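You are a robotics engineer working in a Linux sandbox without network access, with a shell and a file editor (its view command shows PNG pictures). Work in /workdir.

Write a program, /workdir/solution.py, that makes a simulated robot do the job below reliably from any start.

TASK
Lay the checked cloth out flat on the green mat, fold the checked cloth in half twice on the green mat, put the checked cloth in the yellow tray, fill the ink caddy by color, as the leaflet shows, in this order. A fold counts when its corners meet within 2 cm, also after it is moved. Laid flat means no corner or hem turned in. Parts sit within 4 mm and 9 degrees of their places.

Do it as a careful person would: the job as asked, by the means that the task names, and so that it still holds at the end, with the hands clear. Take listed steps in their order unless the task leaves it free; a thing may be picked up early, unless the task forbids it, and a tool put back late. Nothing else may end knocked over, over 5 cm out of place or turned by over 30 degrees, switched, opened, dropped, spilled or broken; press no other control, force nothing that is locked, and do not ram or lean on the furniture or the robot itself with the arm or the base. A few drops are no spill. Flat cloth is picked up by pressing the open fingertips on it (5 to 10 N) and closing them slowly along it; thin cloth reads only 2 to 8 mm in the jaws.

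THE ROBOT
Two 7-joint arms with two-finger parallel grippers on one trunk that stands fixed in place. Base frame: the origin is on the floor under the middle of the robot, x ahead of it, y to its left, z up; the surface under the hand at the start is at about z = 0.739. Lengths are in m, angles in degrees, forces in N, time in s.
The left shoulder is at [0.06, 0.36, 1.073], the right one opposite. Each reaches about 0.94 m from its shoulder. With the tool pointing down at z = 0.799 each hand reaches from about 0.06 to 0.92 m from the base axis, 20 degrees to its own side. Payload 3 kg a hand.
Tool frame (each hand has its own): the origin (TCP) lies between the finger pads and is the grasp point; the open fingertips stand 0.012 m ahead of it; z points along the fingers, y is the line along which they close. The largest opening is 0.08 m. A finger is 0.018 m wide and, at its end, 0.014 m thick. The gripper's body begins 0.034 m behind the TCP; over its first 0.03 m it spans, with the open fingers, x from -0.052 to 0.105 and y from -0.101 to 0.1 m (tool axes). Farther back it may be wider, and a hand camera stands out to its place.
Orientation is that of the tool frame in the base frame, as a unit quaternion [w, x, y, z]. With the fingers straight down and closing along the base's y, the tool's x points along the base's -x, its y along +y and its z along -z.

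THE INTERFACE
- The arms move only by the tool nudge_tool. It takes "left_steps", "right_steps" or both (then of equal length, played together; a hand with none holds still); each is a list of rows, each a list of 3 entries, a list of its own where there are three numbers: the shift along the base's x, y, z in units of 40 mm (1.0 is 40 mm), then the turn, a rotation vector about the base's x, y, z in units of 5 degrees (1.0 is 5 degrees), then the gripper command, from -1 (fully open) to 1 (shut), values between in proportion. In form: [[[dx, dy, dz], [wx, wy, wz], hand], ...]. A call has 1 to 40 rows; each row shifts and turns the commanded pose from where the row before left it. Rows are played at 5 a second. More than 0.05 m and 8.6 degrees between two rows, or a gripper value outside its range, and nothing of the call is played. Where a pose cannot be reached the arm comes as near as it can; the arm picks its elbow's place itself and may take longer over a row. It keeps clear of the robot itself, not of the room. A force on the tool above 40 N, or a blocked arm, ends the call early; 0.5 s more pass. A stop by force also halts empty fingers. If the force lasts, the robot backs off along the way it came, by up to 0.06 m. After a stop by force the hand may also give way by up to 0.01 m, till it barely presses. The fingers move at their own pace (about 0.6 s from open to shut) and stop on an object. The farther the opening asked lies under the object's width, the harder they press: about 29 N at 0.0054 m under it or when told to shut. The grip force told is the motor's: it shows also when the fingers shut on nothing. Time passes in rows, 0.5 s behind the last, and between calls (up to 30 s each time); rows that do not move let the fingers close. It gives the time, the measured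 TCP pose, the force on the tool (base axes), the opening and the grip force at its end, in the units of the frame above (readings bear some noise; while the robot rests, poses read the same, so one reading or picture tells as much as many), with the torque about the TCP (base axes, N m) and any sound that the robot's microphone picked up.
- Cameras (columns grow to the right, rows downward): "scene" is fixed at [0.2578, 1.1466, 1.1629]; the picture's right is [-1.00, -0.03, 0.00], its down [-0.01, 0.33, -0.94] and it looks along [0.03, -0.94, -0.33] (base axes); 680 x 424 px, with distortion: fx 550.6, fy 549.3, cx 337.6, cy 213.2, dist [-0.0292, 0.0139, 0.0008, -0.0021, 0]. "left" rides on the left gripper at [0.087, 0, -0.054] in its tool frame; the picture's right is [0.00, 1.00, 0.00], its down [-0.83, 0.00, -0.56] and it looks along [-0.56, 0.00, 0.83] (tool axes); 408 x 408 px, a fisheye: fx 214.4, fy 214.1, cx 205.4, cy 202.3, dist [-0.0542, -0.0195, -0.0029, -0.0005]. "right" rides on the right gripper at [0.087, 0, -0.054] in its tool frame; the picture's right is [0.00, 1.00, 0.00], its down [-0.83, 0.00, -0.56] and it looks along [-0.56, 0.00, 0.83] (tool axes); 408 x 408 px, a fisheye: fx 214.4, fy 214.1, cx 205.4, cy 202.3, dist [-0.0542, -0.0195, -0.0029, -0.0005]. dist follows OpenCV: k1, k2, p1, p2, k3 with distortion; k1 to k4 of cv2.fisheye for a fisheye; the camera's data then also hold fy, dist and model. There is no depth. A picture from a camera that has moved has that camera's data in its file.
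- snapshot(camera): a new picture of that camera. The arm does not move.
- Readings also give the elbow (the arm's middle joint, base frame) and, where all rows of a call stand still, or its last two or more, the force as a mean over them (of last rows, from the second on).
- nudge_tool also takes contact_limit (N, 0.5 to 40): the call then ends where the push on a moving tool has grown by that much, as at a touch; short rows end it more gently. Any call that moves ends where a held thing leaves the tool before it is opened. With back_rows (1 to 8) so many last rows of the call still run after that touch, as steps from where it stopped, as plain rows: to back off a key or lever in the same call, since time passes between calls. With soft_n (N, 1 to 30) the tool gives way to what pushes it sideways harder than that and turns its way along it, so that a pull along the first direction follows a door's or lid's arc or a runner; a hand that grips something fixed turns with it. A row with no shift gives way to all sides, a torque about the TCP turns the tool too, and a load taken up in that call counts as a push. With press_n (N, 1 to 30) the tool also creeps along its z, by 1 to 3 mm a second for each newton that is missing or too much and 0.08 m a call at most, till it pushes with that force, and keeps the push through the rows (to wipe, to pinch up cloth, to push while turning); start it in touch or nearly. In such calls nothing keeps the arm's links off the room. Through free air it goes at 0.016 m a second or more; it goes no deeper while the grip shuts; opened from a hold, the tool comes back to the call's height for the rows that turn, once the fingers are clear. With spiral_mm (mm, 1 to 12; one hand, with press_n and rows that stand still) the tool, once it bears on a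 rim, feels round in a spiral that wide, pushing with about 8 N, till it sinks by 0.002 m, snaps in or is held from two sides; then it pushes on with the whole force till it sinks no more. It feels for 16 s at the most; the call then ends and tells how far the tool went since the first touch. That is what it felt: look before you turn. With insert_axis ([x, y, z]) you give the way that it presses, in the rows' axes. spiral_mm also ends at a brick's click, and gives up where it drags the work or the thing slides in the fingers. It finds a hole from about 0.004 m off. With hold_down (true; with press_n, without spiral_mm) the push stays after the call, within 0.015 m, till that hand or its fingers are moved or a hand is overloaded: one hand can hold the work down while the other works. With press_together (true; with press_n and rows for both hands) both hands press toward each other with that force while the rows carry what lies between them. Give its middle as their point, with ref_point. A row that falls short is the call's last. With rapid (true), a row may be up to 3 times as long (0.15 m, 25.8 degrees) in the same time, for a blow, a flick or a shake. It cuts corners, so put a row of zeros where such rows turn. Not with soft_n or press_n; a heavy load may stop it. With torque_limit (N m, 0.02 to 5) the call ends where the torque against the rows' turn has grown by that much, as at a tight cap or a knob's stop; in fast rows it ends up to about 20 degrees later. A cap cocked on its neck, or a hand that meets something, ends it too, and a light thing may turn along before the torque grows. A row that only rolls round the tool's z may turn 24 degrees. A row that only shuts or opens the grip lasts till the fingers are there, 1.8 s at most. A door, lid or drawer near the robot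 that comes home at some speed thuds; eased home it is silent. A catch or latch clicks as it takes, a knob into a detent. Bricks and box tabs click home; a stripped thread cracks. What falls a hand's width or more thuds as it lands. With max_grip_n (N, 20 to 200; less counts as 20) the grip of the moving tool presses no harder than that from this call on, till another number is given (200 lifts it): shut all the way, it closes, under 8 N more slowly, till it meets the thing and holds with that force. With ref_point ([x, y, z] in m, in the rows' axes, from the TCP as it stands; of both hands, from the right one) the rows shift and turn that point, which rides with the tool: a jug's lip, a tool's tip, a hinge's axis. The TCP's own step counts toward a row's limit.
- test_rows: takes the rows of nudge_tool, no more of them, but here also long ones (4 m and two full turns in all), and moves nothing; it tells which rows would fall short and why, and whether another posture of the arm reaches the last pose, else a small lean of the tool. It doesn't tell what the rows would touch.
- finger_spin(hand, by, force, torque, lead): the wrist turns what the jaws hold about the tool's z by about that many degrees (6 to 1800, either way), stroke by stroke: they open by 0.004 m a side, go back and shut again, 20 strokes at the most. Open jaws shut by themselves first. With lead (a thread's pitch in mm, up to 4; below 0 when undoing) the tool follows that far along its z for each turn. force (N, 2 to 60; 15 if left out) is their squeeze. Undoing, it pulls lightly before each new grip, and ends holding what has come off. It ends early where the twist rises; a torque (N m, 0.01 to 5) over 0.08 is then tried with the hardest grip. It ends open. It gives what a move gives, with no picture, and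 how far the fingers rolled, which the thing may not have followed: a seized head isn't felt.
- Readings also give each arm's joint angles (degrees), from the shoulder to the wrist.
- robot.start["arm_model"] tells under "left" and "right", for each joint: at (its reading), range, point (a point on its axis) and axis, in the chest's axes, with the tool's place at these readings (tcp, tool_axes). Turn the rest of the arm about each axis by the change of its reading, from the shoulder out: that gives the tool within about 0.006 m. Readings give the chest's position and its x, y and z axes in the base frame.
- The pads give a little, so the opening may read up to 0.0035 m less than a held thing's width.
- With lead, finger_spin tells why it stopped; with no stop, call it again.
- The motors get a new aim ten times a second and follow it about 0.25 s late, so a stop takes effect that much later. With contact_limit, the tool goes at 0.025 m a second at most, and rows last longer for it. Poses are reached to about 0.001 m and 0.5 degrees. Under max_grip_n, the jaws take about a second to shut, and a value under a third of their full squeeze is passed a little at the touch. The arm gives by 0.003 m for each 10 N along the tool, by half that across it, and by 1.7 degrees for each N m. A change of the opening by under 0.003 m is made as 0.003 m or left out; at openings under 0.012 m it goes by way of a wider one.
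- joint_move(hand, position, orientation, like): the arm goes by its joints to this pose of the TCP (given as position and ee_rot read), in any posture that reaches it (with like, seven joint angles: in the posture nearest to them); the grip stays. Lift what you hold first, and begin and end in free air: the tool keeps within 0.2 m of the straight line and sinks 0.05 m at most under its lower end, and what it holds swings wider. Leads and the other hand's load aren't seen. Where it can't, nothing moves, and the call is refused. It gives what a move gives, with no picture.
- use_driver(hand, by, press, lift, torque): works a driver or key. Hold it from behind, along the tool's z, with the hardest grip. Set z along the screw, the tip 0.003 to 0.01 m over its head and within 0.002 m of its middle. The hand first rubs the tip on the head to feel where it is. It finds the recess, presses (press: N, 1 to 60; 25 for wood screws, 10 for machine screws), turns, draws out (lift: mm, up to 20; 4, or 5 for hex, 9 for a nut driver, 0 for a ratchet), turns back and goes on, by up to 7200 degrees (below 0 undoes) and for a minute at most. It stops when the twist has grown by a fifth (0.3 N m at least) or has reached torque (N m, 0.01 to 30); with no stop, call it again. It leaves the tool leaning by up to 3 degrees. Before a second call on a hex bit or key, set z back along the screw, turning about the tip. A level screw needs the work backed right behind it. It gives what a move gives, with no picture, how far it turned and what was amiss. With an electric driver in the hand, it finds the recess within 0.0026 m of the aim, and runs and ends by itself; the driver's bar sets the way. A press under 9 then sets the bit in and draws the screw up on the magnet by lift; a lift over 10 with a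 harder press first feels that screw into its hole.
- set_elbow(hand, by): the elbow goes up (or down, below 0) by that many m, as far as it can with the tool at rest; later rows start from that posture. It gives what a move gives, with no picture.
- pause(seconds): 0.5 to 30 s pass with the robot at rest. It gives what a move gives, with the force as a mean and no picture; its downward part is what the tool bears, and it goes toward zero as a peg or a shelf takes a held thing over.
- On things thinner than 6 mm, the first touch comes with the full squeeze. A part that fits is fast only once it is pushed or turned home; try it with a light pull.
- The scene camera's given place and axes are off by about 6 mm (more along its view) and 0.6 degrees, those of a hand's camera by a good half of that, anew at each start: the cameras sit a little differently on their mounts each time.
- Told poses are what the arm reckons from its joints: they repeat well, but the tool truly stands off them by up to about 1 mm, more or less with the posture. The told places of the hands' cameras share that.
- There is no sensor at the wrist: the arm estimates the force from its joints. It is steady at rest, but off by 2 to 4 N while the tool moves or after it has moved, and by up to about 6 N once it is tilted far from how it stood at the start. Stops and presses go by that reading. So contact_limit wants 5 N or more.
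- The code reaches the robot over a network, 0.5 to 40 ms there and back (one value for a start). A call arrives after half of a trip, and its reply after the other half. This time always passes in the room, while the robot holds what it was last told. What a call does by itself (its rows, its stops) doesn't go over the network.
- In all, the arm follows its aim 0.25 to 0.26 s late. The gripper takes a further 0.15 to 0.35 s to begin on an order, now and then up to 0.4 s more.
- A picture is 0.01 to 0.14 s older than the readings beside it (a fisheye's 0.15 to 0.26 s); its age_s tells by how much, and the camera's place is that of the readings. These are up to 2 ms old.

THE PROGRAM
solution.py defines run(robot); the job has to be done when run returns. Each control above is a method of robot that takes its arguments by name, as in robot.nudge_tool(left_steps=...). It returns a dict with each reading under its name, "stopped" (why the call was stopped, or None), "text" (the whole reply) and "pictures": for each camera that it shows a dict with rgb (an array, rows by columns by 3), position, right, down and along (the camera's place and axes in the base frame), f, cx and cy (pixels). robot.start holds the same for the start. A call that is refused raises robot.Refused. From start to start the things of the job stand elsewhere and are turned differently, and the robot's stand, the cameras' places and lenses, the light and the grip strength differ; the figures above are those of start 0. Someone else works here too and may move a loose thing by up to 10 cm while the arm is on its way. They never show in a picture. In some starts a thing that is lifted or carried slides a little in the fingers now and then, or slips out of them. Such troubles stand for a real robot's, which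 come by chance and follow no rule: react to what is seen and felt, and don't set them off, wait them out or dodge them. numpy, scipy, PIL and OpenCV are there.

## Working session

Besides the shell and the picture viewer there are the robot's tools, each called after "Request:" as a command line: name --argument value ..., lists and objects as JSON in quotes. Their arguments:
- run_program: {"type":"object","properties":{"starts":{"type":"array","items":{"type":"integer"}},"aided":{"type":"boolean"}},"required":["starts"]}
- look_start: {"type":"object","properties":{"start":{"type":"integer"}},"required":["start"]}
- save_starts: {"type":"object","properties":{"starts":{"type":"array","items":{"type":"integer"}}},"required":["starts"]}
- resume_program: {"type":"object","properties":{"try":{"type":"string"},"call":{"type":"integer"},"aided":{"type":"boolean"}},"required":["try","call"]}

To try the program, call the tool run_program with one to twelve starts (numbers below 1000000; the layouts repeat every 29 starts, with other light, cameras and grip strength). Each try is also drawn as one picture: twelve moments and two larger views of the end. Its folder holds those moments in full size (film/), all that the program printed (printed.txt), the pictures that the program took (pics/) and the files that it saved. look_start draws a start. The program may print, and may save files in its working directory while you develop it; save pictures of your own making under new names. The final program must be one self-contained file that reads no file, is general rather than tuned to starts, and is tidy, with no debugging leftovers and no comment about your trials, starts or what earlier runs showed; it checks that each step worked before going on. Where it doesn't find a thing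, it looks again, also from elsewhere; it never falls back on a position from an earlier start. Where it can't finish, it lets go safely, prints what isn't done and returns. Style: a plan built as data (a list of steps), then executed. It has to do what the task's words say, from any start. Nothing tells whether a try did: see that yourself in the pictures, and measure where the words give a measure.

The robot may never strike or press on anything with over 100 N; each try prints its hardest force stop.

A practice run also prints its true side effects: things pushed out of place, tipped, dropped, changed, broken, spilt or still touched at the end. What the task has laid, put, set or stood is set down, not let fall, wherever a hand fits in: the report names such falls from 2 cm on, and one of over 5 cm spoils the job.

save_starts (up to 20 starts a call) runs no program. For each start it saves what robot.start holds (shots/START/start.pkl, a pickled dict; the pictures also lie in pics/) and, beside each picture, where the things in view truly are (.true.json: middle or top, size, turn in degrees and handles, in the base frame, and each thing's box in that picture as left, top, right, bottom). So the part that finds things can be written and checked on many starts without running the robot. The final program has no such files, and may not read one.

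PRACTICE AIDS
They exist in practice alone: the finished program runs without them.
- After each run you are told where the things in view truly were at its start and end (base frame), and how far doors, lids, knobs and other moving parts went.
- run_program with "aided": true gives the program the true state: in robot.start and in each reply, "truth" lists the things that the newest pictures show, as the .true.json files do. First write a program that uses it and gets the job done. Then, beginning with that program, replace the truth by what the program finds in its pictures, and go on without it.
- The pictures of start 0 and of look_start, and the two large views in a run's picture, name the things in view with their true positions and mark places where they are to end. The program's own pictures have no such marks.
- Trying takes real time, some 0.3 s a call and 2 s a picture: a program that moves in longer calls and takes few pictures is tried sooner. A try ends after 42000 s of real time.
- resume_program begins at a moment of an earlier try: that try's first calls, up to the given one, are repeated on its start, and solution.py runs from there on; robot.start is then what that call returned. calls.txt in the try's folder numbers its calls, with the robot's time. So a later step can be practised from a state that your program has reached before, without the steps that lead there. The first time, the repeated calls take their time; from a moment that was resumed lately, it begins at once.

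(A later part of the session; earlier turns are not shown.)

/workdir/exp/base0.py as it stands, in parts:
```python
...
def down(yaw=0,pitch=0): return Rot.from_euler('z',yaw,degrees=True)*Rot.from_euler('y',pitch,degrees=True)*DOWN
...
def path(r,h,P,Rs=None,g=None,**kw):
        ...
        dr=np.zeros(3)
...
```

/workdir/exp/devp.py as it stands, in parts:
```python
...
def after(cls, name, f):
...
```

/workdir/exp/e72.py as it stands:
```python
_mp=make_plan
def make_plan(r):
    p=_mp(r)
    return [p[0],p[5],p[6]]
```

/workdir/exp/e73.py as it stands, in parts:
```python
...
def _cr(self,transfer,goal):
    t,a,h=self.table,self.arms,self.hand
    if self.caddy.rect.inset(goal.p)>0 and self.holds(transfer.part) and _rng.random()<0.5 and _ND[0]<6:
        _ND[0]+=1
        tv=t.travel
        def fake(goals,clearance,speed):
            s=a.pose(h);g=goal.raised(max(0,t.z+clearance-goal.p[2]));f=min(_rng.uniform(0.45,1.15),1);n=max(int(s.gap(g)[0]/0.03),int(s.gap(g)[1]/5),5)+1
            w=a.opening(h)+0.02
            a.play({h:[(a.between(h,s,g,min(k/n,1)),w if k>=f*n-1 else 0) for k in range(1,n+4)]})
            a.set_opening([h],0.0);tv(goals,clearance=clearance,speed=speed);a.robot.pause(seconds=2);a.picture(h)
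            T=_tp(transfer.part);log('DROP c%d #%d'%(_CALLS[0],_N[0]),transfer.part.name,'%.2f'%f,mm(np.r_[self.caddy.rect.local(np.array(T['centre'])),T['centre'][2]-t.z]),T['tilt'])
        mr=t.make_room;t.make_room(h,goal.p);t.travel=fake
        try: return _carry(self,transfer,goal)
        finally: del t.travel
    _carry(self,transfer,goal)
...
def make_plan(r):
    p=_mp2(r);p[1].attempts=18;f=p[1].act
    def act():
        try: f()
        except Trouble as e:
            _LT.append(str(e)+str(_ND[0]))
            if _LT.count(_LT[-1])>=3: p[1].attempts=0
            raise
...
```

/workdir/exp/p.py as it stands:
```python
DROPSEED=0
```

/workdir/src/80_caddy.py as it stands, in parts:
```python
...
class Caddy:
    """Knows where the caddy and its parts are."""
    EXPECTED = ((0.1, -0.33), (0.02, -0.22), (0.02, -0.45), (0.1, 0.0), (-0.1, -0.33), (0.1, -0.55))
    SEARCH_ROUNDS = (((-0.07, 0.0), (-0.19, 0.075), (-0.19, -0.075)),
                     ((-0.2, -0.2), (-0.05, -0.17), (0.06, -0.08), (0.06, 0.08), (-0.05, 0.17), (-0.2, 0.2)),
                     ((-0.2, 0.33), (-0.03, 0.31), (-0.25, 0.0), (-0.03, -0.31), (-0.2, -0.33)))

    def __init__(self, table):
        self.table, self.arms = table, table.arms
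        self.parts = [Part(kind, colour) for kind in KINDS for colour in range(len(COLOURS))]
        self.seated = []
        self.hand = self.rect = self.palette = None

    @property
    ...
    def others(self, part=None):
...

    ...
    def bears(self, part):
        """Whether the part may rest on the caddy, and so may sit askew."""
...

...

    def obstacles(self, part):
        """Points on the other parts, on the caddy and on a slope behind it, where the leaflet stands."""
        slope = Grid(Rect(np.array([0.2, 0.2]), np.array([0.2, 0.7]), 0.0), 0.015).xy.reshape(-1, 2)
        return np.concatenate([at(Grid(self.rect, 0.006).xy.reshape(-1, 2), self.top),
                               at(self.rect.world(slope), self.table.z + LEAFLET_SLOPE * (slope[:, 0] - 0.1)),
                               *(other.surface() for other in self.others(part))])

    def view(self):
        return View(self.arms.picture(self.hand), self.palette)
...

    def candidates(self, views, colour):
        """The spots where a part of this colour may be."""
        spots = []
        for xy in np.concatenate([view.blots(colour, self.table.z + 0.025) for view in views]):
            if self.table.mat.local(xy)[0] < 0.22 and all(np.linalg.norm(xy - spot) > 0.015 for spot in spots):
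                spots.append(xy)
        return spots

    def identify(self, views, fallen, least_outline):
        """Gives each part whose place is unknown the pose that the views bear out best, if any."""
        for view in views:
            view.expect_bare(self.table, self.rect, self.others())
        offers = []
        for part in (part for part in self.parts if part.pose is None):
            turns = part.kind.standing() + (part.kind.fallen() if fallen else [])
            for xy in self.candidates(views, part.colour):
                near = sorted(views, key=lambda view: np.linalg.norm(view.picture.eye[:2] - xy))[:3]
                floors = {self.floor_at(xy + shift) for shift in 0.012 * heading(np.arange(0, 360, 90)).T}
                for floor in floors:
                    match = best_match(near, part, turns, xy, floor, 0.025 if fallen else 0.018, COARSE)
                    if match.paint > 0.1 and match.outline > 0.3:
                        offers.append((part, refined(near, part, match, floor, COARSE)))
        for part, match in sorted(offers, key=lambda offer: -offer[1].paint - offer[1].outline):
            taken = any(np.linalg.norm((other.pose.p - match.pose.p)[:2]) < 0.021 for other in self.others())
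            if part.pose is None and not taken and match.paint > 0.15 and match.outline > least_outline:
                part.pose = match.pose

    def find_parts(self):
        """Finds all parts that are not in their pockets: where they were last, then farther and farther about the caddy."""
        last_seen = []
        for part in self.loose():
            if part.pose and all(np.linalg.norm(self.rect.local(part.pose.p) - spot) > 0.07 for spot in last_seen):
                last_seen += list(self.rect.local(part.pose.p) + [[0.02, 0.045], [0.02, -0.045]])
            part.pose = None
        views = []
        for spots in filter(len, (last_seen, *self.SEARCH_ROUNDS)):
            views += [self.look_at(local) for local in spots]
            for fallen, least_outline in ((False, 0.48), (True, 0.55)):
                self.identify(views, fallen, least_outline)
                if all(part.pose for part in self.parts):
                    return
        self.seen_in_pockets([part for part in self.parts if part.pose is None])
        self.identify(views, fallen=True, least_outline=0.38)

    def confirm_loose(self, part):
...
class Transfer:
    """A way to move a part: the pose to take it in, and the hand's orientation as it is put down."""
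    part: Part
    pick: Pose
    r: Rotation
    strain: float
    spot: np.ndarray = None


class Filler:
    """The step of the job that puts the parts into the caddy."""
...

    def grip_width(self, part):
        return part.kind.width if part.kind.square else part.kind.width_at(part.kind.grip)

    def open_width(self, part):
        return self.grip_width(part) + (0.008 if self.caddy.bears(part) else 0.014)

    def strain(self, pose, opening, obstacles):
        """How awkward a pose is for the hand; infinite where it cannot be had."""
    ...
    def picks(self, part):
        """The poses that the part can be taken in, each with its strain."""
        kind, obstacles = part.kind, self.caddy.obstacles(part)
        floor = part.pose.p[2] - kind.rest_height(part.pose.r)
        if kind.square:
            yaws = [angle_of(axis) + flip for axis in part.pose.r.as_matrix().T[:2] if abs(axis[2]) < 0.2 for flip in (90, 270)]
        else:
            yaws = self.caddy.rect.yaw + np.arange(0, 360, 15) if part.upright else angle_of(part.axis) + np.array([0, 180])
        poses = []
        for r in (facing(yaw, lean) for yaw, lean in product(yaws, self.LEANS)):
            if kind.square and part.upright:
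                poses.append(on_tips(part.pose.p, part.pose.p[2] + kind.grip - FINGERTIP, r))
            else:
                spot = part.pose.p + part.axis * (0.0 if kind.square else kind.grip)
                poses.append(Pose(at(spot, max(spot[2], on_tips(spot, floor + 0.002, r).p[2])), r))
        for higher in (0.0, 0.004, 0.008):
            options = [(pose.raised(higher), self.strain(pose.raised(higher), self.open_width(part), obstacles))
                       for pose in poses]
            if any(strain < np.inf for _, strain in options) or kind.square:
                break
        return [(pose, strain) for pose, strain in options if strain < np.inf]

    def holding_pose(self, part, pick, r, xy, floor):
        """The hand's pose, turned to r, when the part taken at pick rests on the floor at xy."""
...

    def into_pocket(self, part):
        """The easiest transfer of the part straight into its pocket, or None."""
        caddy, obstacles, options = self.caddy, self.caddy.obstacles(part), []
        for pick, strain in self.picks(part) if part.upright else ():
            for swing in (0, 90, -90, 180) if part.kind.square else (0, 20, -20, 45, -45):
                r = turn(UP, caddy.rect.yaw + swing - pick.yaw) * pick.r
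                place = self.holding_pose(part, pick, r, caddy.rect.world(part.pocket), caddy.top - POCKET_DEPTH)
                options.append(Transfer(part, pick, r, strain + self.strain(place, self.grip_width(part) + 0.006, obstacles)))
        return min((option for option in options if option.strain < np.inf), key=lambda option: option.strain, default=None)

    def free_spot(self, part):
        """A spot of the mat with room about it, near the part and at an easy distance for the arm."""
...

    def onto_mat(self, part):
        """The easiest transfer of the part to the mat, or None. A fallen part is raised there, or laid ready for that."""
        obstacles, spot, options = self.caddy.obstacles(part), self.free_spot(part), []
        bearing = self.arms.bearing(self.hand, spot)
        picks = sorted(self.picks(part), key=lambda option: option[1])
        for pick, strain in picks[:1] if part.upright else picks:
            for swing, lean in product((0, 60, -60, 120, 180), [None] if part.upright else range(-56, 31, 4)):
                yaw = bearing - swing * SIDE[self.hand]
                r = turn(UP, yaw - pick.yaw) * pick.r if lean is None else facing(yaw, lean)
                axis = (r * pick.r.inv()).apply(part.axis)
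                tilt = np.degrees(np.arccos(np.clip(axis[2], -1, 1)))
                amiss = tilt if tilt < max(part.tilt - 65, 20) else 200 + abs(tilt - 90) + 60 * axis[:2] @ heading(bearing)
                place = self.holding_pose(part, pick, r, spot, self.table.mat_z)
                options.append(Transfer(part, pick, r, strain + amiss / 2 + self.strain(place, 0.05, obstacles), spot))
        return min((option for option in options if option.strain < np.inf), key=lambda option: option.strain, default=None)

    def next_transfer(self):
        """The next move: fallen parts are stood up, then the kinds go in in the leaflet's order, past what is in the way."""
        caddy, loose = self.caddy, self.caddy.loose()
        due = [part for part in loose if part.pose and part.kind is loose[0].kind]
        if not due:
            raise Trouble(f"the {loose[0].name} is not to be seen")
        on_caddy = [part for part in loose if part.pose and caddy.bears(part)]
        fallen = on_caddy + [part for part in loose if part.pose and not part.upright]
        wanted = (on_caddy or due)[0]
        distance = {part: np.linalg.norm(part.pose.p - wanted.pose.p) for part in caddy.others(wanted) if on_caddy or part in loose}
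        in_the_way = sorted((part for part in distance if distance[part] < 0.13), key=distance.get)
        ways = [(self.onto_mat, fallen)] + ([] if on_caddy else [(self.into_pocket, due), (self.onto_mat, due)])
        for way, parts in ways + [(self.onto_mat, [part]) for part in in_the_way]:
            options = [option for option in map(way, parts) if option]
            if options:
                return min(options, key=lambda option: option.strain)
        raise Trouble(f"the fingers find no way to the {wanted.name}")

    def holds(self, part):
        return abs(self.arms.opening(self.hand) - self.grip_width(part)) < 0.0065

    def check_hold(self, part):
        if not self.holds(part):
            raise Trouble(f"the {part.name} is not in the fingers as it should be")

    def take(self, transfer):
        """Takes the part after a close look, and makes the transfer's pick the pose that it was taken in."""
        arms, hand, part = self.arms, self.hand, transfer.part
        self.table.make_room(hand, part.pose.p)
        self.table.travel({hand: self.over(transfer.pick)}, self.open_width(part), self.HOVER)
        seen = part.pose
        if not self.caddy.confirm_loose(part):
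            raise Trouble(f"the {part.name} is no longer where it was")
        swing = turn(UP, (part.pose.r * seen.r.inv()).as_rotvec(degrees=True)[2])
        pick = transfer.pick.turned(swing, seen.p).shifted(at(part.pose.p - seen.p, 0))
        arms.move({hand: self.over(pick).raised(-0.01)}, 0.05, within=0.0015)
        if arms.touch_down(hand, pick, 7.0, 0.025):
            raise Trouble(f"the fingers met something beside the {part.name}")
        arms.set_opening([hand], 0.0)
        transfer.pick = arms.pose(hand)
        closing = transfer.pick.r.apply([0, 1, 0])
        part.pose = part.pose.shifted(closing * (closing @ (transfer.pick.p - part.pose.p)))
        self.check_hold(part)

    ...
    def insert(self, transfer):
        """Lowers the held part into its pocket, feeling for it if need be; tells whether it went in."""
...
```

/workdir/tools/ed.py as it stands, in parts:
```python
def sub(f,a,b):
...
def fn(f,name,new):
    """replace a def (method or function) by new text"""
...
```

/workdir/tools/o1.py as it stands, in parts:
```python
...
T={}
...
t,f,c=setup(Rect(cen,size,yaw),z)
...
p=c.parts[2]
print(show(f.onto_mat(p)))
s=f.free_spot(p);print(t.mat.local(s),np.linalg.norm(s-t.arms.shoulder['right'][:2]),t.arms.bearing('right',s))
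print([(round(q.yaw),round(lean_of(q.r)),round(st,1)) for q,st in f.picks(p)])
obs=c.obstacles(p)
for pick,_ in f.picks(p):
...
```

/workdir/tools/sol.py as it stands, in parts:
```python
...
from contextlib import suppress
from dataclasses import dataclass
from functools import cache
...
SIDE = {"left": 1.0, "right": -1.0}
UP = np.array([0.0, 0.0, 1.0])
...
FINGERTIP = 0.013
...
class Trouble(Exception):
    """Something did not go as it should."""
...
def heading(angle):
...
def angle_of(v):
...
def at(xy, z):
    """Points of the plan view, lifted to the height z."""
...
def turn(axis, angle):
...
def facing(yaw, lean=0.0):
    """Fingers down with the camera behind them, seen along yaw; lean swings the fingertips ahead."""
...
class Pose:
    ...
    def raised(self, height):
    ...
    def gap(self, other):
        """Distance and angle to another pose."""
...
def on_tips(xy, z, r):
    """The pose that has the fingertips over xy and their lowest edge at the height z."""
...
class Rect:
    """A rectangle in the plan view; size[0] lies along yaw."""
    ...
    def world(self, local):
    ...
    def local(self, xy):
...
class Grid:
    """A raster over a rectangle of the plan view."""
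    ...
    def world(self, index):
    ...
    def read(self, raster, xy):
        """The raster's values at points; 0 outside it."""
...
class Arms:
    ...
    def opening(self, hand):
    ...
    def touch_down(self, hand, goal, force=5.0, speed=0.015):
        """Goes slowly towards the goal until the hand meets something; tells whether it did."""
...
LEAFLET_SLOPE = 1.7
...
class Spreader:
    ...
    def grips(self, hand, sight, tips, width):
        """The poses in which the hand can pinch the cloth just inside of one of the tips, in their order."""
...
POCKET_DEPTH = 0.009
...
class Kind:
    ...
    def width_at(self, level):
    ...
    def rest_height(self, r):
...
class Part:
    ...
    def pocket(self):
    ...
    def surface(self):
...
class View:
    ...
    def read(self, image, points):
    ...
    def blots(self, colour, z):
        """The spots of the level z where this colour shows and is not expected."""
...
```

```bash
cd /workdir && cp -r src src_bak_1710 && python3 - <<'EOF'
import sys
sys.path.insert(0,'tools')
from ed import *
sub('80', '''                     ((-0.2, 0.33), (-0.03, 0.31), (-0.25, 0.0), (-0.03, -0.31), (-0.2, -0.33)))''',
'''                     ((-0.2, 0.33), (-0.03, 0.31), (0.06, 0.24), (-0.25, 0.0), (0.06, -0.24), (-0.03, -0.31), (-0.2, -0.33)))''')
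fn('80','obstacles','''    def obstacles(self, part):
        """Points on the other parts, on the caddy and on a slope behind it and the part, where the leaflet stands."""
        slope = Grid(Rect(np.array([0.1, 0.2]), np.array([0.2, 0.7]), 0.0), 0.015).xy.reshape(-1, 2)
        foot = max(self.rect.local(part.surface())[:, 0].max(), 0.1)
        return np.concatenate([at(Grid(self.rect, 0.006).xy.reshape(-1, 2), self.top),
                               at(self.rect.world(slope + [foot, 0.0]), self.table.z + LEAFLET_SLOPE * slope[:, 0]),
                               *(other.surface() for other in self.others(part))])
''')
fn('80','candidates','''    def candidates(self, views, colour, farthest):
        """The spots where a part of this colour may be, up to that far behind the mat's middle."""
        spots = []
        for xy in np.concatenate([view.blots(colour, self.table.z + 0.025) for view in views]):
            if self.table.mat.local(xy)[0] < farthest and all(np.linalg.norm(xy - spot) > 0.015 for spot in spots):
                spots.append(xy)
        return spots
''')
sub('80','def identify(self, views, fallen, least_outline):','def identify(self, views, fallen, least_outline, farthest=0.22):')
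sub('80','self.candidates(views, part.colour):','self.candidates(views, part.colour, farthest):')
sub('80','''        self.identify(views, fallen=True, least_outline=0.38)
''','''        self.identify(views, fallen=True, least_outline=0.55, farthest=0.3)
        self.identify(views, fallen=True, least_outline=0.38)
''')
sub('80','''    """A way to move a part: the pose to take it in, and the hand's orientation as it is put down."""
    part: Part
    pick: Pose
    r: Rotation
    strain: float
    spot: np.ndarray = None
''','''    """A way to move a part.

    The hand takes it in the pose pick, where it is that wide, with the fingers opened wider by the slack.
    It puts it down with the orientation r, at the spot of the mat or else in its pocket.
    """
    part: Part
    pick: Pose
    width: float
    slack: float
    strain: float
    r: Rotation = None
    spot: np.ndarray = None


def easiest(transfers):
    """The transfer with the least strain among those that can be had, or None."""
    return min((one for one in transfers if one and one.strain < np.inf), key=lambda one: one.strain, default=None)
''')
sub('80','''    def grip_width(self, part):
        return part.kind.width if part.kind.square else part.kind.width_at(part.kind.grip)

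    def open_width(self, part):
        return self.grip_width(part) + (0.008 if self.caddy.bears(part) else 0.014)

''','')
fn('80','picks','''    def grips(self, part):
        """Where the fingers can close on the part: the hand's yaw, the level along the part's axis and the width there."""
        kind = part.kind
        if kind.square:
            sides = [axis for axis in part.pose.r.as_matrix().T[:2] if abs(axis[2]) < 0.2]
            return [(angle_of(axis) + flip, 0.0, kind.width) for axis in sides for flip in (90, 270)]
        yaws = self.caddy.rect.yaw + np.arange(0, 360, 15) if part.upright else angle_of(part.axis) + np.array([0, 180])
        end_to_end = [(yaw + 90, 0.0, kind.height) for yaw in yaws if abs(part.tilt - 90) < 15]
        return [(yaw, kind.grip, kind.width_at(kind.grip)) for yaw in yaws] + end_to_end

    def picks(self, part):
        """The ways to take the part, as deep and with the fingers as wide as its surroundings allow."""
        kind, obstacles, poses = part.kind, self.caddy.obstacles(part), []
        floor = part.pose.p[2] - kind.rest_height(part.pose.r)
        for (yaw, level, width), lean in product(self.grips(part), self.LEANS):
            spot, r = part.pose.p + part.axis * level, facing(yaw, lean)
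            if kind.square and part.upright:
                poses.append((on_tips(spot, spot[2] + kind.grip - FINGERTIP, r), width))
            else:
                poses.append((Pose(at(spot, max(spot[2], on_tips(spot, floor + 0.002, r).p[2])), r), width))
        for higher, slack in product([0.0] if kind.square else (0.0, 0.004, 0.008), (0.014, 0.008)):
            options = [Transfer(part, pose.raised(higher), width, slack,
                                self.strain(pose.raised(higher), width + slack, obstacles) + 50 * width - 250 * slack)
                       for pose, width in poses]
            if easiest(options):
                break
        return [option for option in options if option.strain < np.inf]
''')
fn('80','into_pocket','''    def into_pocket(self, part):
        """The easiest transfer of the part straight into its pocket, or None."""
        caddy, obstacles, options = self.caddy, self.caddy.obstacles(part), []
        for taken in self.picks(part) if part.upright else ():
            for swing in (0, 90, -90, 180) if part.kind.square else (0, 20, -20, 45, -45):
                r = turn(UP, caddy.rect.yaw + swing - taken.pick.yaw) * taken.pick.r
                place = self.holding_pose(part, taken.pick, r, caddy.rect.world(part.pocket), caddy.top - POCKET_DEPTH)
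                options.append(replace(taken, r=r, strain=taken.strain + self.strain(place, taken.width + 0.006, obstacles)))
        return easiest(options)
''')
fn('80','onto_mat','''    def onto_mat(self, part):
        """The easiest transfer to the mat that is of any use, or None. A fallen part is raised there, or laid ready for that."""
        obstacles, spot, picks, options = self.caddy.obstacles(part), self.free_spot(part), self.picks(part), []
        bearing = self.arms.bearing(self.hand, spot)
        for taken in [easiest(picks)] if picks and part.upright else picks:
            for swing, lean in product((0, 60, -60, 90, -90, 120, 180), [None] if part.upright else range(-56, 31, 4)):
                yaw = bearing - swing * SIDE[self.hand]
                r = turn(UP, yaw - taken.pick.yaw) * taken.pick.r if lean is None else facing(yaw, lean)
                axis = (r * taken.pick.r.inv()).apply(part.axis)
                tilt = np.degrees(np.arccos(np.clip(axis[2], -1, 1)))
                amiss = tilt if tilt < max(part.tilt - 65, 20) else 200 + abs(tilt - 90) + 60 * axis[:2] @ heading(bearing)
                place = self.holding_pose(part, taken.pick, r, spot, self.table.mat_z)
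                strain = taken.strain + amiss / 2 + self.strain(place, taken.width + 0.025, obstacles)
                options.append(replace(taken, r=r, spot=spot, strain=strain))
        best = easiest(options)
        stays = best and best.pick.gap(Pose(best.pick.p, best.r))[1] < 30 and np.linalg.norm(spot - part.pose.p[:2]) < 0.03
        return None if stays else best
''')
sub('80','''            options = [option for option in map(way, parts) if option]
            if options:
                return min(options, key=lambda option: option.strain)
''','''            transfer = easiest(map(way, parts))
            if transfer:
                return transfer
''')
sub('80','''    def holds(self, part):
        return abs(self.arms.opening(self.hand) - self.grip_width(part)) < 0.0065

    def check_hold(self, part):
        if not self.holds(part):
            raise Trouble(f"the {part.name} is not in the fingers as it should be")
''','''    def holds(self, transfer):
        return abs(self.arms.opening(self.hand) - transfer.width) < 0.0065

    def check_hold(self, transfer):
        if not self.holds(transfer):
            raise Trouble(f"the {transfer.part.name} is not in the fingers as it should be")
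''')
s=open('src/80_caddy.py').read()
s=s.replace('self.check_hold(part)','self.check_hold(transfer)').replace('self.holds(part)','self.holds(transfer)').replace('self.open_width(part)','transfer.width + transfer.slack')
s=s.replace('''        if arms.touch_down(hand, pick, 7.0, 0.025):''','''        if arms.touch_down(hand, pick, 7.0, 0.025) and arms.pose(hand).gap(pick)[0] > (0.0 if part.upright else 0.006):''')
open('src/80_caddy.py','w').write(s)
sub('00','from dataclasses import dataclass','from dataclasses import dataclass, replace')
s=open('exp/e73.py').read().replace('self.holds(transfer.part)','self.holds(transfer)')
s=s.replace("""    def act():
        try: f()""","""    def act():
        try: f()""")
s+='''
_nt=Filler.next_transfer
def _nt2(self):
    if self.arms.state['clock']-self.arms.robot.start.get('clock',0)>CLOCKCAP: raise RuntimeError('clock cap')
    return _nt(self)
Filler.next_transfer=_nt2
'''
open('exp/e73.py','w').write(s)
open('exp/p.py','w').write('DROPSEED=0\nCLOCKCAP=1500\n')
s=open('exp/devp.py').read()
s+='''def _lean(r): return np.degrees(np.arcsin(-r.apply([1,0,0])[2]))
after(Filler, 'next_transfer', lambda s, t: (t.spot is not None or t.slack < 0.01) and log('  T', t.part.name, 'w%d s%d' % (t.width * 1000, t.slack * 1000), 'yaw %d lean %d -> %d %d' % (t.pick.yaw, _lean(t.pick.r), Pose(0, t.r).yaw, _lean(t.r)), 'strain %.1f' % t.strain, t.spot is not None and mm(s.table.mat.local(t.spot))))
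'''
open('exp/devp.py','w').write(s)
EOF
tools/build.sh; grep -n "grip_width\|open_width" src/*.py exp/dev*.py; cat exp/e47.py; cat exp/devc.py | head -40; cd tools; sed -i '/^print(\[(round/,$d' o1.py; python3 o1.py | tail -2
```

```text
_print=print
def print(*a,**k):
    if 'file' in k: return _print(*a,**k)
    log('>>',*a)
    if not a[0].startswith('Done'): _print(*a)
for _n in ('fold_again','stow'): watch(Cloth,_n)
PRESS=8
_ch=Cloth.choose_hold
def _c(self,*a):
    r=_ch(self,*a);log('   hold',r[0].hand,r[0].yaw,r[0].lean,'%.2f'%r[1],r[2]);return r
Cloth.choose_hold=_c
_to=Fingers.take_overhang
def _t(self,hold,*a):
    try: _to(self,hold,*a)
    finally: self.arms.picture(hold.hand);log('   tilt %.0f'%np.degrees(np.arccos(-self.arms.pose(hold.hand).r.apply(UP)[2])))
Fingers.take_overhang=_t
def rep(a,tag):
    scene(a,tag,quietly=True);log('%.0f'%a.state['clock'],'c%d'%_CALLS[0],'#%d'%_N[0],tag,fold_report(),'top %.0f'%(1000*(TRUTH['checked cloth']['top_z']-a.tab.mat_z)))
def d_press(t,f,xy,yaw,force,rows=10,opening=0.0,floor=None,to=None,hands=HANDS):
    a=t.arms; floor=t.mat_z if floor is None else floor
    hand,rs=t.stance([xy]+([to] if to is not None else []),[yaw],hands); r=rs[0]
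    t.make_room(hand,xy)
    p={hand:on_tips(xy,floor,r)}
    f.hover(p,opening);f.land(p)
    s=a.pose(hand); d=at(to-xy,0) if to is not None else np.zeros(3)
    a.play({hand:[(Pose(s.p+d*k,r),opening) for k in np.r_[0,np.linspace(0,1,rows)]]},press_n=force,insert_axis=[0,0,-1])
    rep(a,'  down')
    a.lift([hand],0.04)
class _S:
    def smooth(self, start, end, floor, hands=HANDS):
        """Smooths the cloth from start to end, in strokes of one finger while the other holds it down."""
        ahead, length = unit(end - start), np.linalg.norm(end - start) - FINGER_THICKNESS
        strokes = int(np.ceil(length / FULL_OPENING))
        stride = length / strokes
        spots = [start + ahead * (FINGER_THICKNESS / 2 + stride * k) for k in range(strokes)]
        hand, rs = self.table.stance([xy + ahead * stride / 4 for xy in spots], [angle_of(ahead) + 90], hands)
        self.table.make_room(hand, min(start, end, key=lambda xy: SIDE[hand] * xy[1]))
        for xy, r in zip(spots, rs):
            pose = {hand: on_tips(xy, floor, r)}
            self.hover(pose, 0.002, 0.09 if xy is spots[0] else 0.0)
            self.land(pose)
            self.arms.play({hand: [(self.arms.pose(hand).shifted(at(ahead, 0) * opening / 2), opening)
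                                   for opening in np.linspace(0.01, stride, 9)]}, press_n=PRESS, insert_axis=[0, 0, -1])
            self.arms.lift([hand], self.HOVER)

Fingers.smooth=_S.smooth
None
[-0.01 -0.14] 0.6168949971974734 12.101061872813906
```

```bash
cd /workdir && tools/build.sh exp/dev.py exp/devc.py exp/devp.py exp/e47.py exp/e72.py exp/p.py exp/e73.py
```

```text
(no output)
```

Request:
run_program --starts '[229,230,231,233,235,237,239,240]' --aided true

```text
start 229: the program ran to its end; ended at 484 s after 338 calls; force stops 0; side effects: none; picture: runs/123_start229/film.png
truly, at the start (base frame, m): checked cloth middle [0.393, 0.458, 0.737], its own corners [[0.274, 0.605, 0.68], [0.306, 0.305, 0.676], [0.548, 0.322, 0.747], [0.519, 0.623, 0.745]], 85% lying open; green mat top [0.545, 0.117, 0.746], turned -84.0 degrees; yellow tray top [0.726, 0.465, 0.748], turned -116.0 degrees; pink ink cube middle [0.457, -0.342, 0.754], turned -34.0 degrees; pink dauber middle [0.512, -0.288, 0.77], turned -55.0 degrees; pink ink refill middle [0.548, -0.207, 0.774], turned -167.0 degrees; yellow ink cube middle [0.426, -0.268, 0.754], turned -28.0 degrees; yellow dauber middle [0.499, -0.142, 0.77], turned -63.0 degrees; yellow ink refill middle [0.551, -0.151, 0.774], turned 86.0 degrees; blue ink cube middle [0.422, -0.158, 0.754], turned 155.0 degrees; blue dauber middle [0.508, -0.227, 0.77], turned -87.0 degrees; blue ink refill middle [0.566, -0.264, 0.774], turned 89.0 degrees; oak ink caddy middle [0.677, -0.196, 0.755], turned -84.0 degrees; ink caddy leaflet middle [0.917, 0.018, 0.876], turned -92.0 degrees; yellow tray middle [0.726, 0.465, 0.758], turned -116.0 degrees
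truly, at the end (base frame, m): checked cloth middle [0.393, 0.458, 0.737], its own corners [[0.274, 0.605, 0.68], [0.306, 0.305, 0.676], [0.548, 0.322, 0.747], [0.519, 0.623, 0.745]], 85% lying open; green mat top [0.545, 0.117, 0.746], turned -84.0 degrees; yellow tray top [0.726, 0.465, 0.748], turned -116.0 degrees; pink ink cube middle [0.457, -0.342, 0.754], turned -34.0 degrees; pink dauber middle [0.512, -0.288, 0.77], turned -55.0 degrees; pink ink refill middle [0.725, -0.136, 0.787], turned -166.0 degrees; yellow ink cube middle [0.426, -0.268, 0.754], turned -28.0 degrees; yellow dauber middle [0.499, -0.142, 0.77], turned -63.0 degrees; yellow ink refill middle [0.619, -0.214, 0.775], turned 150.0 degrees; blue ink cube middle [0.422, -0.158, 0.754], turned 155.0 degrees; blue dauber middle [0.508, -0.227, 0.77], turned -87.0 degrees; blue ink refill middle [0.737, -0.243, 0.787], turned 119.0 degrees; folded blue baby t-shirt middle [0.477, 0.707, 0.772]; folded blue baby t-shirt middle [0.472, 0.701, 0.753]; oak ink caddy middle [0.677, -0.196, 0.755], turned -84.0 degrees; yellow tray middle [0.726, 0.465, 0.758], turned -116.0 degrees
Not done: fill the ink caddy by colour

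start 230: the program ran to its end; ended at 918 s after 629 calls; force stops 0; side effects: none; picture: runs/123_start230/film.png
truly, at the start (base frame, m): checked cloth middle [0.368, 0.375, 0.742], its own corners [[0.249, 0.534, 0.694], [0.27, 0.235, 0.673], [0.504, 0.224, 0.759], [0.505, 0.52, 0.773]], 84% lying open; green mat top [0.503, 0.004, 0.744], turned -86.0 degrees; yellow tray top [0.578, 0.362, 0.746], turned -82.0 degrees; pink ink cube middle [0.365, -0.332, 0.753], turned -92.0 degrees; pink dauber middle [0.48, -0.395, 0.768], turned 132.0 degrees; pink ink refill middle [0.43, -0.412, 0.772], turned -156.0 degrees; yellow ink cube middle [0.369, -0.382, 0.753], turned -85.0 degrees; yellow dauber middle [0.466, -0.258, 0.768], turned 137.0 degrees; yellow ink refill middle [0.507, -0.309, 0.772], turned 1.0 degrees; blue ink cube middle [0.377, -0.279, 0.753], turned 12.0 degrees; blue dauber middle [0.444, -0.32, 0.768], turned -63.0 degrees; blue ink refill middle [0.386, -0.23, 0.772], turned 88.0 degrees; yellow tray middle [0.578, 0.362, 0.756], turned -82.0 degrees; oak ink caddy middle [0.622, -0.314, 0.753], turned -86.0 degrees; ink caddy leaflet middle [0.85, -0.132, 0.875], turned -78.0 degrees
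truly, at the end (base frame, m): checked cloth middle [0.368, 0.375, 0.742], its own corners [[0.249, 0.534, 0.694], [0.27, 0.235, 0.673], [0.504, 0.224, 0.759], [0.505, 0.52, 0.773]], 84% lying open; green mat top [0.503, 0.004, 0.744], turned -86.0 degrees; yellow tray top [0.578, 0.362, 0.746], turned -82.0 degrees; pink ink cube middle [0.568, -0.264, 0.766], turned 93.0 degrees; pink dauber middle [0.621, -0.26, 0.781], turned 132.0 degrees; pink ink refill middle [0.671, -0.256, 0.785], turned -129.0 degrees; yellow ink cube middle [0.571, -0.317, 0.766], turned -176.0 degrees; yellow dauber middle [0.626, -0.314, 0.781], turned -177.0 degrees; yellow ink refill middle [0.675, -0.31, 0.785], turned 30.0 degrees; blue ink cube middle [0.574, -0.371, 0.766], turned 94.0 degrees; blue dauber middle [0.63, -0.367, 0.781], turned 152.0 degrees; blue ink refill middle [0.68, -0.364, 0.785], turned 28.0 degrees; folded blue baby t-shirt middle [0.46, 0.597, 0.771]; folded blue baby t-shirt middle [0.455, 0.59, 0.751]; yellow tray middle [0.578, 0.362, 0.756], turned -82.0 degrees; oak ink caddy middle [0.622, -0.314, 0.753], turned -86.0 degrees

start 231: the program ran to its end; ended at 444 s after 310 calls; force stops 0; side effects: none; picture: runs/123_start231/film.png
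truly, at the start (base frame, m): checked cloth middle [0.561, 0.33, 0.733], its own corners [[0.45, 0.495, 0.686], [0.463, 0.194, 0.663], [0.694, 0.171, 0.742], [0.709, 0.473, 0.74]], 86% lying open; green mat top [0.681, -0.002, 0.741], turned -89.0 degrees; yellow tray top [0.885, 0.338, 0.743], turned -117.0 degrees; pink ink cube middle [0.545, -0.325, 0.75], turned 58.0 degrees; pink dauber middle [0.663, -0.229, 0.765], turned 109.0 degrees; pink ink refill middle [0.644, -0.383, 0.769], turned -14.0 degrees; yellow ink cube middle [0.53, -0.384, 0.75], turned -159.0 degrees; yellow dauber middle [0.637, -0.281, 0.765], turned -81.0 degrees; yellow ink refill middle [0.645, -0.325, 0.769], turned -84.0 degrees; blue ink cube middle [0.546, -0.264, 0.75], turned -85.0 degrees; blue dauber middle [0.602, -0.33, 0.765], turned -84.0 degrees; blue ink refill middle [0.671, -0.447, 0.769], turned 120.0 degrees; oak ink caddy middle [0.785, -0.325, 0.75], turned -89.0 degrees; folded blue baby t-shirt middle [0.664, 0.592, 0.768]; folded blue baby t-shirt middle [0.659, 0.586, 0.749]; yellow tray middle [0.885, 0.338, 0.753], turned -117.0 degrees
truly, at the end (base frame, m): checked cloth middle [0.561, 0.33, 0.733], its own corners [[0.45, 0.495, 0.686], [0.463, 0.194, 0.663], [0.694, 0.171, 0.742], [0.709, 0.473, 0.74]], 86% lying open; green mat top [0.681, -0.002, 0.741], turned -89.0 degrees; yellow tray top [0.885, 0.338, 0.743], turned -117.0 degrees; pink ink cube middle [0.545, -0.325, 0.75], turned 58.0 degrees; pink dauber middle [0.663, -0.229, 0.765], turned 109.0 degrees; pink ink refill middle [0.837, -0.27, 0.782], turned -79.0 degrees; yellow ink cube middle [0.53, -0.384, 0.75], turned -159.0 degrees; yellow dauber middle [0.637, -0.281, 0.765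], turned -81.0 degrees; yellow ink refill middle [0.788, -0.325, 0.782], turned -77.0 degrees; blue ink cube middle [0.546, -0.264, 0.75], turned -85.0 degrees; blue dauber middle [0.602, -0.33, 0.765], turned -84.0 degrees; blue ink refill middle [0.84, -0.378, 0.782], turned 29.0 degrees; folded blue baby t-shirt middle [0.664, 0.592, 0.768]; folded blue baby t-shirt middle [0.659, 0.586, 0.749]
Not done: fill the ink caddy by colour

start 233: the program ran to its end; ended at 1522 s after 801 calls; force stops 0; side effects: none; picture: runs/123_start233/film.png
truly, at the start (base frame, m): checked cloth middle [0.368, 0.484, 0.728], its own corners [[0.254, 0.632, 0.669], [0.271, 0.331, 0.674], [0.52, 0.344, 0.736], [0.497, 0.646, 0.734]], 88% lying open; green mat top [0.493, 0.154, 0.735], turned -87.0 degrees; yellow tray top [0.635, 0.49, 0.737], turned -98.0 degrees; pink ink cube middle [0.346, -0.169, 0.744], turned 147.0 degrees; pink dauber middle [0.404, -0.158, 0.759], turned 121.0 degrees; pink ink refill middle [0.468, -0.12, 0.763], turned -83.0 degrees; yellow ink cube middle [0.329, -0.251, 0.744], turned -7.0 degrees; yellow dauber middle [0.39, -0.102, 0.759], turned -155.0 degrees; yellow ink refill middle [0.459, -0.167, 0.763], turned -171.0 degrees; blue ink cube middle [0.456, -0.218, 0.744], turned 49.0 degrees; blue dauber middle [0.397, -0.261, 0.759], turned -72.0 degrees; blue ink refill middle [0.464, -0.279, 0.763], turned -136.0 degrees; yellow tray middle [0.635, 0.49, 0.747], turned -98.0 degrees; oak ink caddy middle [0.605, -0.166, 0.744], turned -87.0 degrees
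truly, at the end (base frame, m): checked cloth middle [0.368, 0.484, 0.728], its own corners [[0.254, 0.632, 0.669], [0.271, 0.331, 0.674], [0.52, 0.344, 0.736], [0.497, 0.646, 0.734]], 88% lying open; green mat top [0.493, 0.154, 0.735], turned -87.0 degrees; yellow tray top [0.635, 0.49, 0.737], turned -98.0 degrees; pink ink cube middle [0.346, -0.169, 0.744], turned 147.0 degrees; pink dauber middle [0.404, -0.158, 0.759], turned 121.0 degrees; pink ink refill middle [0.468, -0.12, 0.763], turned -83.0 degrees; yellow ink cube middle [0.329, -0.251, 0.744], turned -7.0 degrees; yellow dauber middle [0.39, -0.102, 0.759], turned -155.0 degrees; yellow ink refill middle [0.459, -0.167, 0.763], turned -171.0 degrees; blue ink cube middle [0.456, -0.218, 0.744], turned 49.0 degrees; blue dauber middle [0.397, -0.261, 0.759], turned -72.0 degrees; blue ink refill middle [0.593, -0.147, 0.785], turned 178.0 degrees; oak ink caddy middle [0.605, -0.166, 0.744], turned -87.0 degrees; ink caddy leaflet middle [0.83, 0.01, 0.866], turned -85.0 degrees; folded blue baby t-shirt middle [0.461, 0.748, 0.762]; folded blue baby t-shirt middle [0.456, 0.741, 0.743]
CRASH RuntimeError('clock cap') [('attempt', 2122), ('act', 2356), ('fill', 2085), ('_nt2', 2370)]

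start 235: the program ran to its end; ended at 604 s after 374 calls; force stops 0; side effects: none; picture: runs/123_start235/film.png
truly, at the start (base frame, m): checked cloth middle [0.618, 0.273, 0.731], its own corners [[0.529, 0.449, 0.682], [0.5, 0.151, 0.663], [0.731, 0.099, 0.741], [0.784, 0.397, 0.738]], 86% lying open; green mat top [0.689, -0.094, 0.739], turned -97.0 degrees; yellow tray top [0.88, 0.222, 0.741], turned -109.0 degrees; pink ink cube middle [0.485, -0.4, 0.747], turned -158.0 degrees; pink dauber middle [0.611, -0.484, 0.763], turned 113.0 degrees; pink ink refill middle [0.617, -0.405, 0.767], turned 163.0 degrees; yellow ink cube middle [0.472, -0.463, 0.747], turned 125.0 degrees; yellow dauber middle [0.621, -0.361, 0.763], turned 176.0 degrees; yellow ink refill middle [0.545, -0.464, 0.767], turned 87.0 degrees; blue ink cube middle [0.533, -0.348, 0.747], turned -96.0 degrees; blue dauber middle [0.569, -0.409, 0.763], turned -173.0 degrees; blue ink refill middle [0.641, -0.309, 0.767], turned 3.0 degrees; oak ink caddy middle [0.749, -0.428, 0.748], turned -97.0 degrees
truly, at the end (base frame, m): checked cloth middle [0.618, 0.273, 0.731], its own corners [[0.529, 0.449, 0.682], [0.5, 0.151, 0.663], [0.731, 0.099, 0.741], [0.784, 0.397, 0.738]], 86% lying open; green mat top [0.689, -0.094, 0.739], turned -97.0 degrees; pink ink cube middle [0.485, -0.4, 0.747], turned -158.0 degrees; pink dauber middle [0.611, -0.484, 0.763], turned 113.0 degrees; pink ink refill middle [0.609, -0.394, 0.767], turned 156.0 degrees; yellow ink cube middle [0.472, -0.463, 0.747], turned 125.0 degrees; yellow dauber middle [0.621, -0.361, 0.763], turned 176.0 degrees; yellow ink refill middle [0.624, -0.413, 0.748], turned -53.0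 degrees; blue ink cube middle [0.533, -0.348, 0.747], turned -96.0 degrees; blue dauber middle [0.569, -0.409, 0.763], turned -173.0 degrees; blue ink refill middle [0.797, -0.488, 0.78], turned -30.0 degrees
Not done: fill the ink caddy by colour

start 237: the program ran to its end; ended at 1056 s after 752 calls; force stops 0; side effects: none; picture: runs/123_start237/film.png
truly, at the start (base frame, m): checked cloth middle [0.365, 0.325, 0.732], its own corners [[0.281, 0.491, 0.668], [0.256, 0.192, 0.665], [0.488, 0.16, 0.743], [0.519, 0.461, 0.741]], 83% lying open; green mat top [0.449, -0.013, 0.742], turned -96.0 degrees; yellow tray top [0.659, 0.288, 0.744], turned -105.0 degrees; pink ink cube middle [0.335, -0.282, 0.75], turned 35.0 degrees; pink dauber middle [0.379, -0.371, 0.766], turned 0.0 degrees; pink ink refill middle [0.405, -0.255, 0.77], turned 51.0 degrees; yellow ink cube middle [0.23, -0.397, 0.75], turned 109.0 degrees; yellow dauber middle [0.276, -0.313, 0.766], turned -92.0 degrees; yellow ink refill middle [0.304, -0.402, 0.77], turned 77.0 degrees; blue ink cube middle [0.276, -0.242, 0.75], turned -88.0 degrees; blue dauber middle [0.33, -0.348, 0.766], turned 88.0 degrees; blue ink refill middle [0.223, -0.264, 0.77], turned -114.0 degrees; oak ink caddy middle [0.512, -0.346, 0.751], turned -96.0 degrees; yellow tray middle [0.659, 0.288, 0.754], turned -105.0 degrees; ink caddy leaflet middle [0.771, -0.235, 0.873], turned -90.0 degrees; folded blue baby t-shirt middle [0.505, 0.579, 0.769]
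truly, at the end (base frame, m): checked cloth middle [0.365, 0.325, 0.732], its own corners [[0.281, 0.491, 0.668], [0.256, 0.192, 0.665], [0.488, 0.16, 0.743], [0.519, 0.461, 0.741]], 83% lying open; green mat top [0.449, -0.013, 0.742], turned -96.0 degrees; yellow tray top [0.659, 0.288, 0.744], turned -105.0 degrees; pink ink cube middle [0.335, -0.282, 0.75], turned 35.0 degrees; pink dauber middle [0.379, -0.371, 0.766], turned 0.0 degrees; pink ink refill middle [0.578, -0.296, 0.783], turned -164.0 degrees; yellow ink cube middle [0.23, -0.397, 0.75], turned 109.0 degrees; yellow dauber middle [0.276, -0.313, 0.766], turned -92.0 degrees; yellow ink refill middle [0.573, -0.349, 0.783], turned 58.0 degrees; blue ink cube middle [0.276, -0.242, 0.75], turned -88.0 degrees; blue dauber middle [0.33, -0.348, 0.766], turned 88.0 degrees; blue ink refill middle [0.537, -0.245, 0.77], turned -118.0 degrees; oak ink caddy middle [0.52, -0.344, 0.751], turned -95.0 degrees; folded blue baby t-shirt middle [0.505, 0.579, 0.769]; folded blue baby t-shirt middle [0.499, 0.573, 0.749]; yellow tray middle [0.659, 0.288, 0.754], turned -105.0 degrees
Not done: fill the ink caddy by colour

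start 239: the program ran to its end; ended at 918 s after 514 calls; force stops 0; side effects: none; picture: runs/123_start239/film.png
truly, at the start (base frame, m): checked cloth middle [0.627, 0.322, 0.735], its own corners [[0.534, 0.498, 0.689], [0.515, 0.198, 0.665], [0.743, 0.15, 0.744], [0.79, 0.449, 0.742]], 86% lying open; green mat top [0.715, -0.021, 0.743], turned -94.0 degrees; yellow tray top [0.883, 0.296, 0.745], turned -95.0 degrees; pink ink cube middle [0.62, -0.446, 0.752], turned -3.0 degrees; pink dauber middle [0.556, -0.294, 0.767], turned -155.0 degrees; pink ink refill middle [0.558, -0.361, 0.771], turned -154.0 degrees; yellow ink cube middle [0.538, -0.417, 0.752], turned -50.0 degrees; yellow dauber middle [0.646, -0.24, 0.767], turned 27.0 degrees; yellow ink refill middle [0.625, -0.372, 0.771], turned -96.0 degrees; blue ink cube middle [0.67, -0.396, 0.752], turned -172.0 degrees; blue dauber middle [0.661, -0.32, 0.767], turned 61.0 degrees; blue ink refill middle [0.673, -0.448, 0.771], turned -91.0 degrees; oak ink caddy middle [0.787, -0.352, 0.752], turned -94.0 degrees
truly, at the end (base frame, m): checked cloth middle [0.627, 0.322, 0.735], its own corners [[0.534, 0.498, 0.689], [0.515, 0.198, 0.665], [0.743, 0.15, 0.744], [0.79, 0.449, 0.742]], 86% lying open; green mat top [0.715, -0.021, 0.743], turned -94.0 degrees; yellow tray top [0.883, 0.296, 0.745], turned -95.0 degrees; pink ink cube middle [0.62, -0.446, 0.752], turned -3.0 degrees; pink dauber middle [0.556, -0.294, 0.767], turned -155.0 degrees; pink ink refill middle [0.675, -0.338, 0.752], turned 141.0 degrees; yellow ink cube middle [0.538, -0.417, 0.752], turned -50.0 degrees; yellow dauber middle [0.646, -0.24, 0.767], turned 27.0 degrees; yellow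 ink refill middle [0.841, -0.356, 0.784], turned -81.0 degrees; blue ink cube middle [0.67, -0.396, 0.752], turned -172.0 degrees; blue dauber middle [0.66, -0.317, 0.767], turned 61.0 degrees; blue ink refill middle [0.974, -0.429, 0.752], turned -77.0 degrees
Not done: fill the ink caddy by colour

start 240: the program ran to its end; ended at 1525 s after 894 calls; force stops 0; side effects: none; picture: runs/123_start240/film.png
truly, at the start (base frame, m): checked cloth middle [0.363, 0.378, 0.737], its own corners [[0.259, 0.538, 0.681], [0.272, 0.236, 0.667], [0.502, 0.226, 0.747], [0.503, 0.529, 0.745]], 84% lying open; green mat top [0.494, 0.043, 0.746], turned -88.0 degrees; yellow tray top [0.642, 0.406, 0.748], turned -98.0 degrees; pink ink cube middle [0.347, -0.26, 0.755], turned -90.0 degrees; pink dauber middle [0.471, -0.352, 0.77], turned -20.0 degrees; pink ink refill middle [0.468, -0.221, 0.774], turned -158.0 degrees; yellow ink cube middle [0.337, -0.377, 0.755], turned -72.0 degrees; yellow dauber middle [0.403, -0.217, 0.77], turned -149.0 degrees; yellow ink refill middle [0.386, -0.36, 0.774], turned -98.0 degrees; blue ink cube middle [0.346, -0.193, 0.755], turned -11.0 degrees; blue dauber middle [0.47, -0.271, 0.77], turned -74.0 degrees; blue ink refill middle [0.56, -0.392, 0.774], turned -82.0 degrees; yellow tray middle [0.642, 0.406, 0.758], turned -98.0 degrees; oak ink caddy middle [0.603, -0.278, 0.755], turned -88.0 degrees; folded blue baby t-shirt middle [0.467, 0.636, 0.773]; ink caddy leaflet middle [0.85, -0.051, 0.877], turned -99.0 degrees
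truly, at the end (base frame, m): checked cloth middle [0.363, 0.378, 0.737], its own corners [[0.259, 0.538, 0.681], [0.272, 0.236, 0.667], [0.502, 0.226, 0.747], [0.503, 0.529, 0.745]], 84% lying open; green mat top [0.494, 0.043, 0.746], turned -88.0 degrees; yellow tray top [0.642, 0.406, 0.748], turned -98.0 degrees; pink ink cube middle [0.347, -0.26, 0.755], turned -90.0 degrees; pink dauber middle [0.605, -0.225, 0.783], turned -71.0 degrees; pink ink refill middle [0.655, -0.222, 0.787], turned -114.0 degrees; yellow ink cube middle [0.337, -0.377, 0.755], turned -72.0 degrees; yellow dauber middle [0.44, 0.001, 0.772], turned -177.0 degrees; yellow ink refill middle [0.658, -0.276, 0.787], turned -97.0 degrees; blue ink cube middle [0.346, -0.193, 0.755], turned -11.0 degrees; blue dauber middle [0.441, -0.318, 0.757], turned 141.0 degrees; blue ink refill middle [0.658, -0.331, 0.787], turned 109.0 degrees; folded blue baby t-shirt middle [0.467, 0.636, 0.773]; oak ink caddy middle [0.603, -0.279, 0.755], turned -88.0 degrees; folded blue baby t-shirt middle [0.462, 0.63, 0.754]; blue album page middle [0.662, -0.671, 0.749], turned -89.0 degrees
CRASH RuntimeError('clock cap') [('attempt', 2122), ('act', 2356), ('fill', 2085), ('_nt2', 2370)]
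```

```bash
cd /workdir; for s in 229 231 235; do echo "== $s"; grep -v "seated\|caddy \[" runs/123_start$s/log.txt | sed -n '4,$p' | tail -22 | cut -c1-170; done
```

```text
== 229
98 c66 #27 parts [1,0,-1] [1,1,-1] [1,0,-1] [0,-1,-1] [1,0,-1] [0,0,-1] [1,1,0] [1,0,0] [0,0,0]
101 c68 #28 blue refill True [0,0,-1] 0.35 0.68 yaw -24 lean -7
118 c81 #31 pink refill True [1,0,-1] 0.84 0.63 yaw 6 lean -0
136 c94 #34 yellow refill True [2,1,-1] 0.63 0.66 yaw 6 lean 0
DROP c104 #35 yellow refill 0.66 [-60,-13,32] 74
>> Trouble: the yellow refill is not in the fingers as it should be
247 c184 #71 parts NONE [0,0,-1] [1,-1,-1] [0,0,-1] [0,1,0] [0,-1,0] [0,0,0]
>> Trouble: the yellow refill is not to be seen
347 c256 #104 parts NONE [0,-1,-1] [1,0,-1] [-1,0,-1] [0,0,0] [0,-1,0] [0,0,0]
>> Trouble: the yellow refill is not to be seen
462 c328 #137 parts NONE [-1,-1,-1] [0,0,-1] [0,-1,-1] [-1,0,0] [0,-1,0] [-1,-1,0]
>> Trouble: the yellow refill is not to be seen
>> Done: take the hands clear
>> Not done: fill the ink caddy by colour
== 231
81 c53 #21 parts [0,0,0] [1,-1,0] [0,-1,0] [1,0,0] [0,0,0] [0,0,0] [0,0,-1] [0,0,-1] [0,0,-1]
88 c55 #22 blue refill True [1,1,0] 0.35 0.66 yaw 91 lean -0
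108 c68 #25 pink refill True [0,0,0] 0.83 0.67 yaw 46 lean 14
128 c83 #28 yellow refill True [1,-1,0] 0.74 0.67 yaw -29 lean -0
DROP c93 #29 yellow refill 0.74 [3,-1,43] 0
>> Trouble: the yellow refill is not in the fingers as it should be
234 c164 #61 parts NONE [1,0,0] [0,0,0] [1,0,0] [-1,1,-1] [0,-1,-1] [0,-1,-1]
>> Trouble: the yellow refill is not to be seen
329 c232 #92 parts NONE [0,0,0] [-1,0,0] [0,0,0] [0,0,-1] [-1,-1,-1] [0,-1,-1]
>> Trouble: the yellow refill is not to be seen
424 c300 #123 parts NONE [0,0,0] [0,0,0] [0,0,0] [0,0,-1] [-1,0,-1] [1,0,-1]
>> Trouble: the yellow refill is not to be seen
>> Done: take the hands clear
>> Not done: fill the ink caddy by colour
== 235
DROP c102 #37 blue refill 0.52 [-38,7,33] 91
>> Trouble: the blue refill is not in the fingers as it should be
236 c157 #63 parts [0,0,0] [1,1,0] tilt 91/90 [-1,1,0] tilt 90/91 [0,0,0] [0,1,0] [0,1,0] [0,1,1] [1,0,1] [0,0,1]
  T blue refill w22 s14 yaw 16 lean 0 -> 16 0 strain 68.0 [-90,-120]
254 c159 #64 blue refill True [-2,0,0] tilt 90/91 0.69 0.76 yaw 16 lean 0
    set down
360 c223 #90 parts [0,0,0] [1,1,0] tilt 89/90 [0,1,0] tilt 92/90 [0,0,0] [1,1,0] [0,1,0] [0,0,1] [1,0,1] [0,1,1]
  T blue refill w22 s14 yaw 15 lean 21 -> -73 -56 strain 10.7 [-90,-120]
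377 c225 #91 blue refill True [-2,0,1] tilt 87/90 0.71 0.74 yaw 16 lean 21
    set down
409 c248 #98 parts [1,0,0] [1,1,0] tilt 89/90 [0,2,0] [1,1,0] [0,1,0] [0,1,0] [0,0,1] [1,0,1] [0,1,1]
420 c250 #99 blue refill True [0,1,0] 0.31 0.72 yaw -7 lean 0
439 c263 #102 pink refill True [1,0,0] 0.80 0.51 yaw 23 lean 0
>> Trouble: the fingers met something beside the pink refill
535 c330 #131 parts [1,0,0] [2,2,0] tilt 89/90 [0,1,0] [0,1,0] [0,1,0] [1,0,1] [1,1,1] [0,1,1]
552 c332 #132 pink refill True [1,0,0] 0.80 0.53 yaw 23 lean 0
>> Trouble: the fingers met something beside the pink refill
578 c359 #142 parts [0,1,0] [1,2,0] tilt 91/90 [0,0,0] [0,2,0] [0,1,0] [0,1,1] [0,1,1] [0,1,1]
587 c361 #143 pink refill True [1,0,0] 0.81 0.55 yaw 23 lean 0
>> Trouble: the fingers met something beside the pink refill
>> Done: take the hands clear
>> Not done: fill the ink caddy by colour
```

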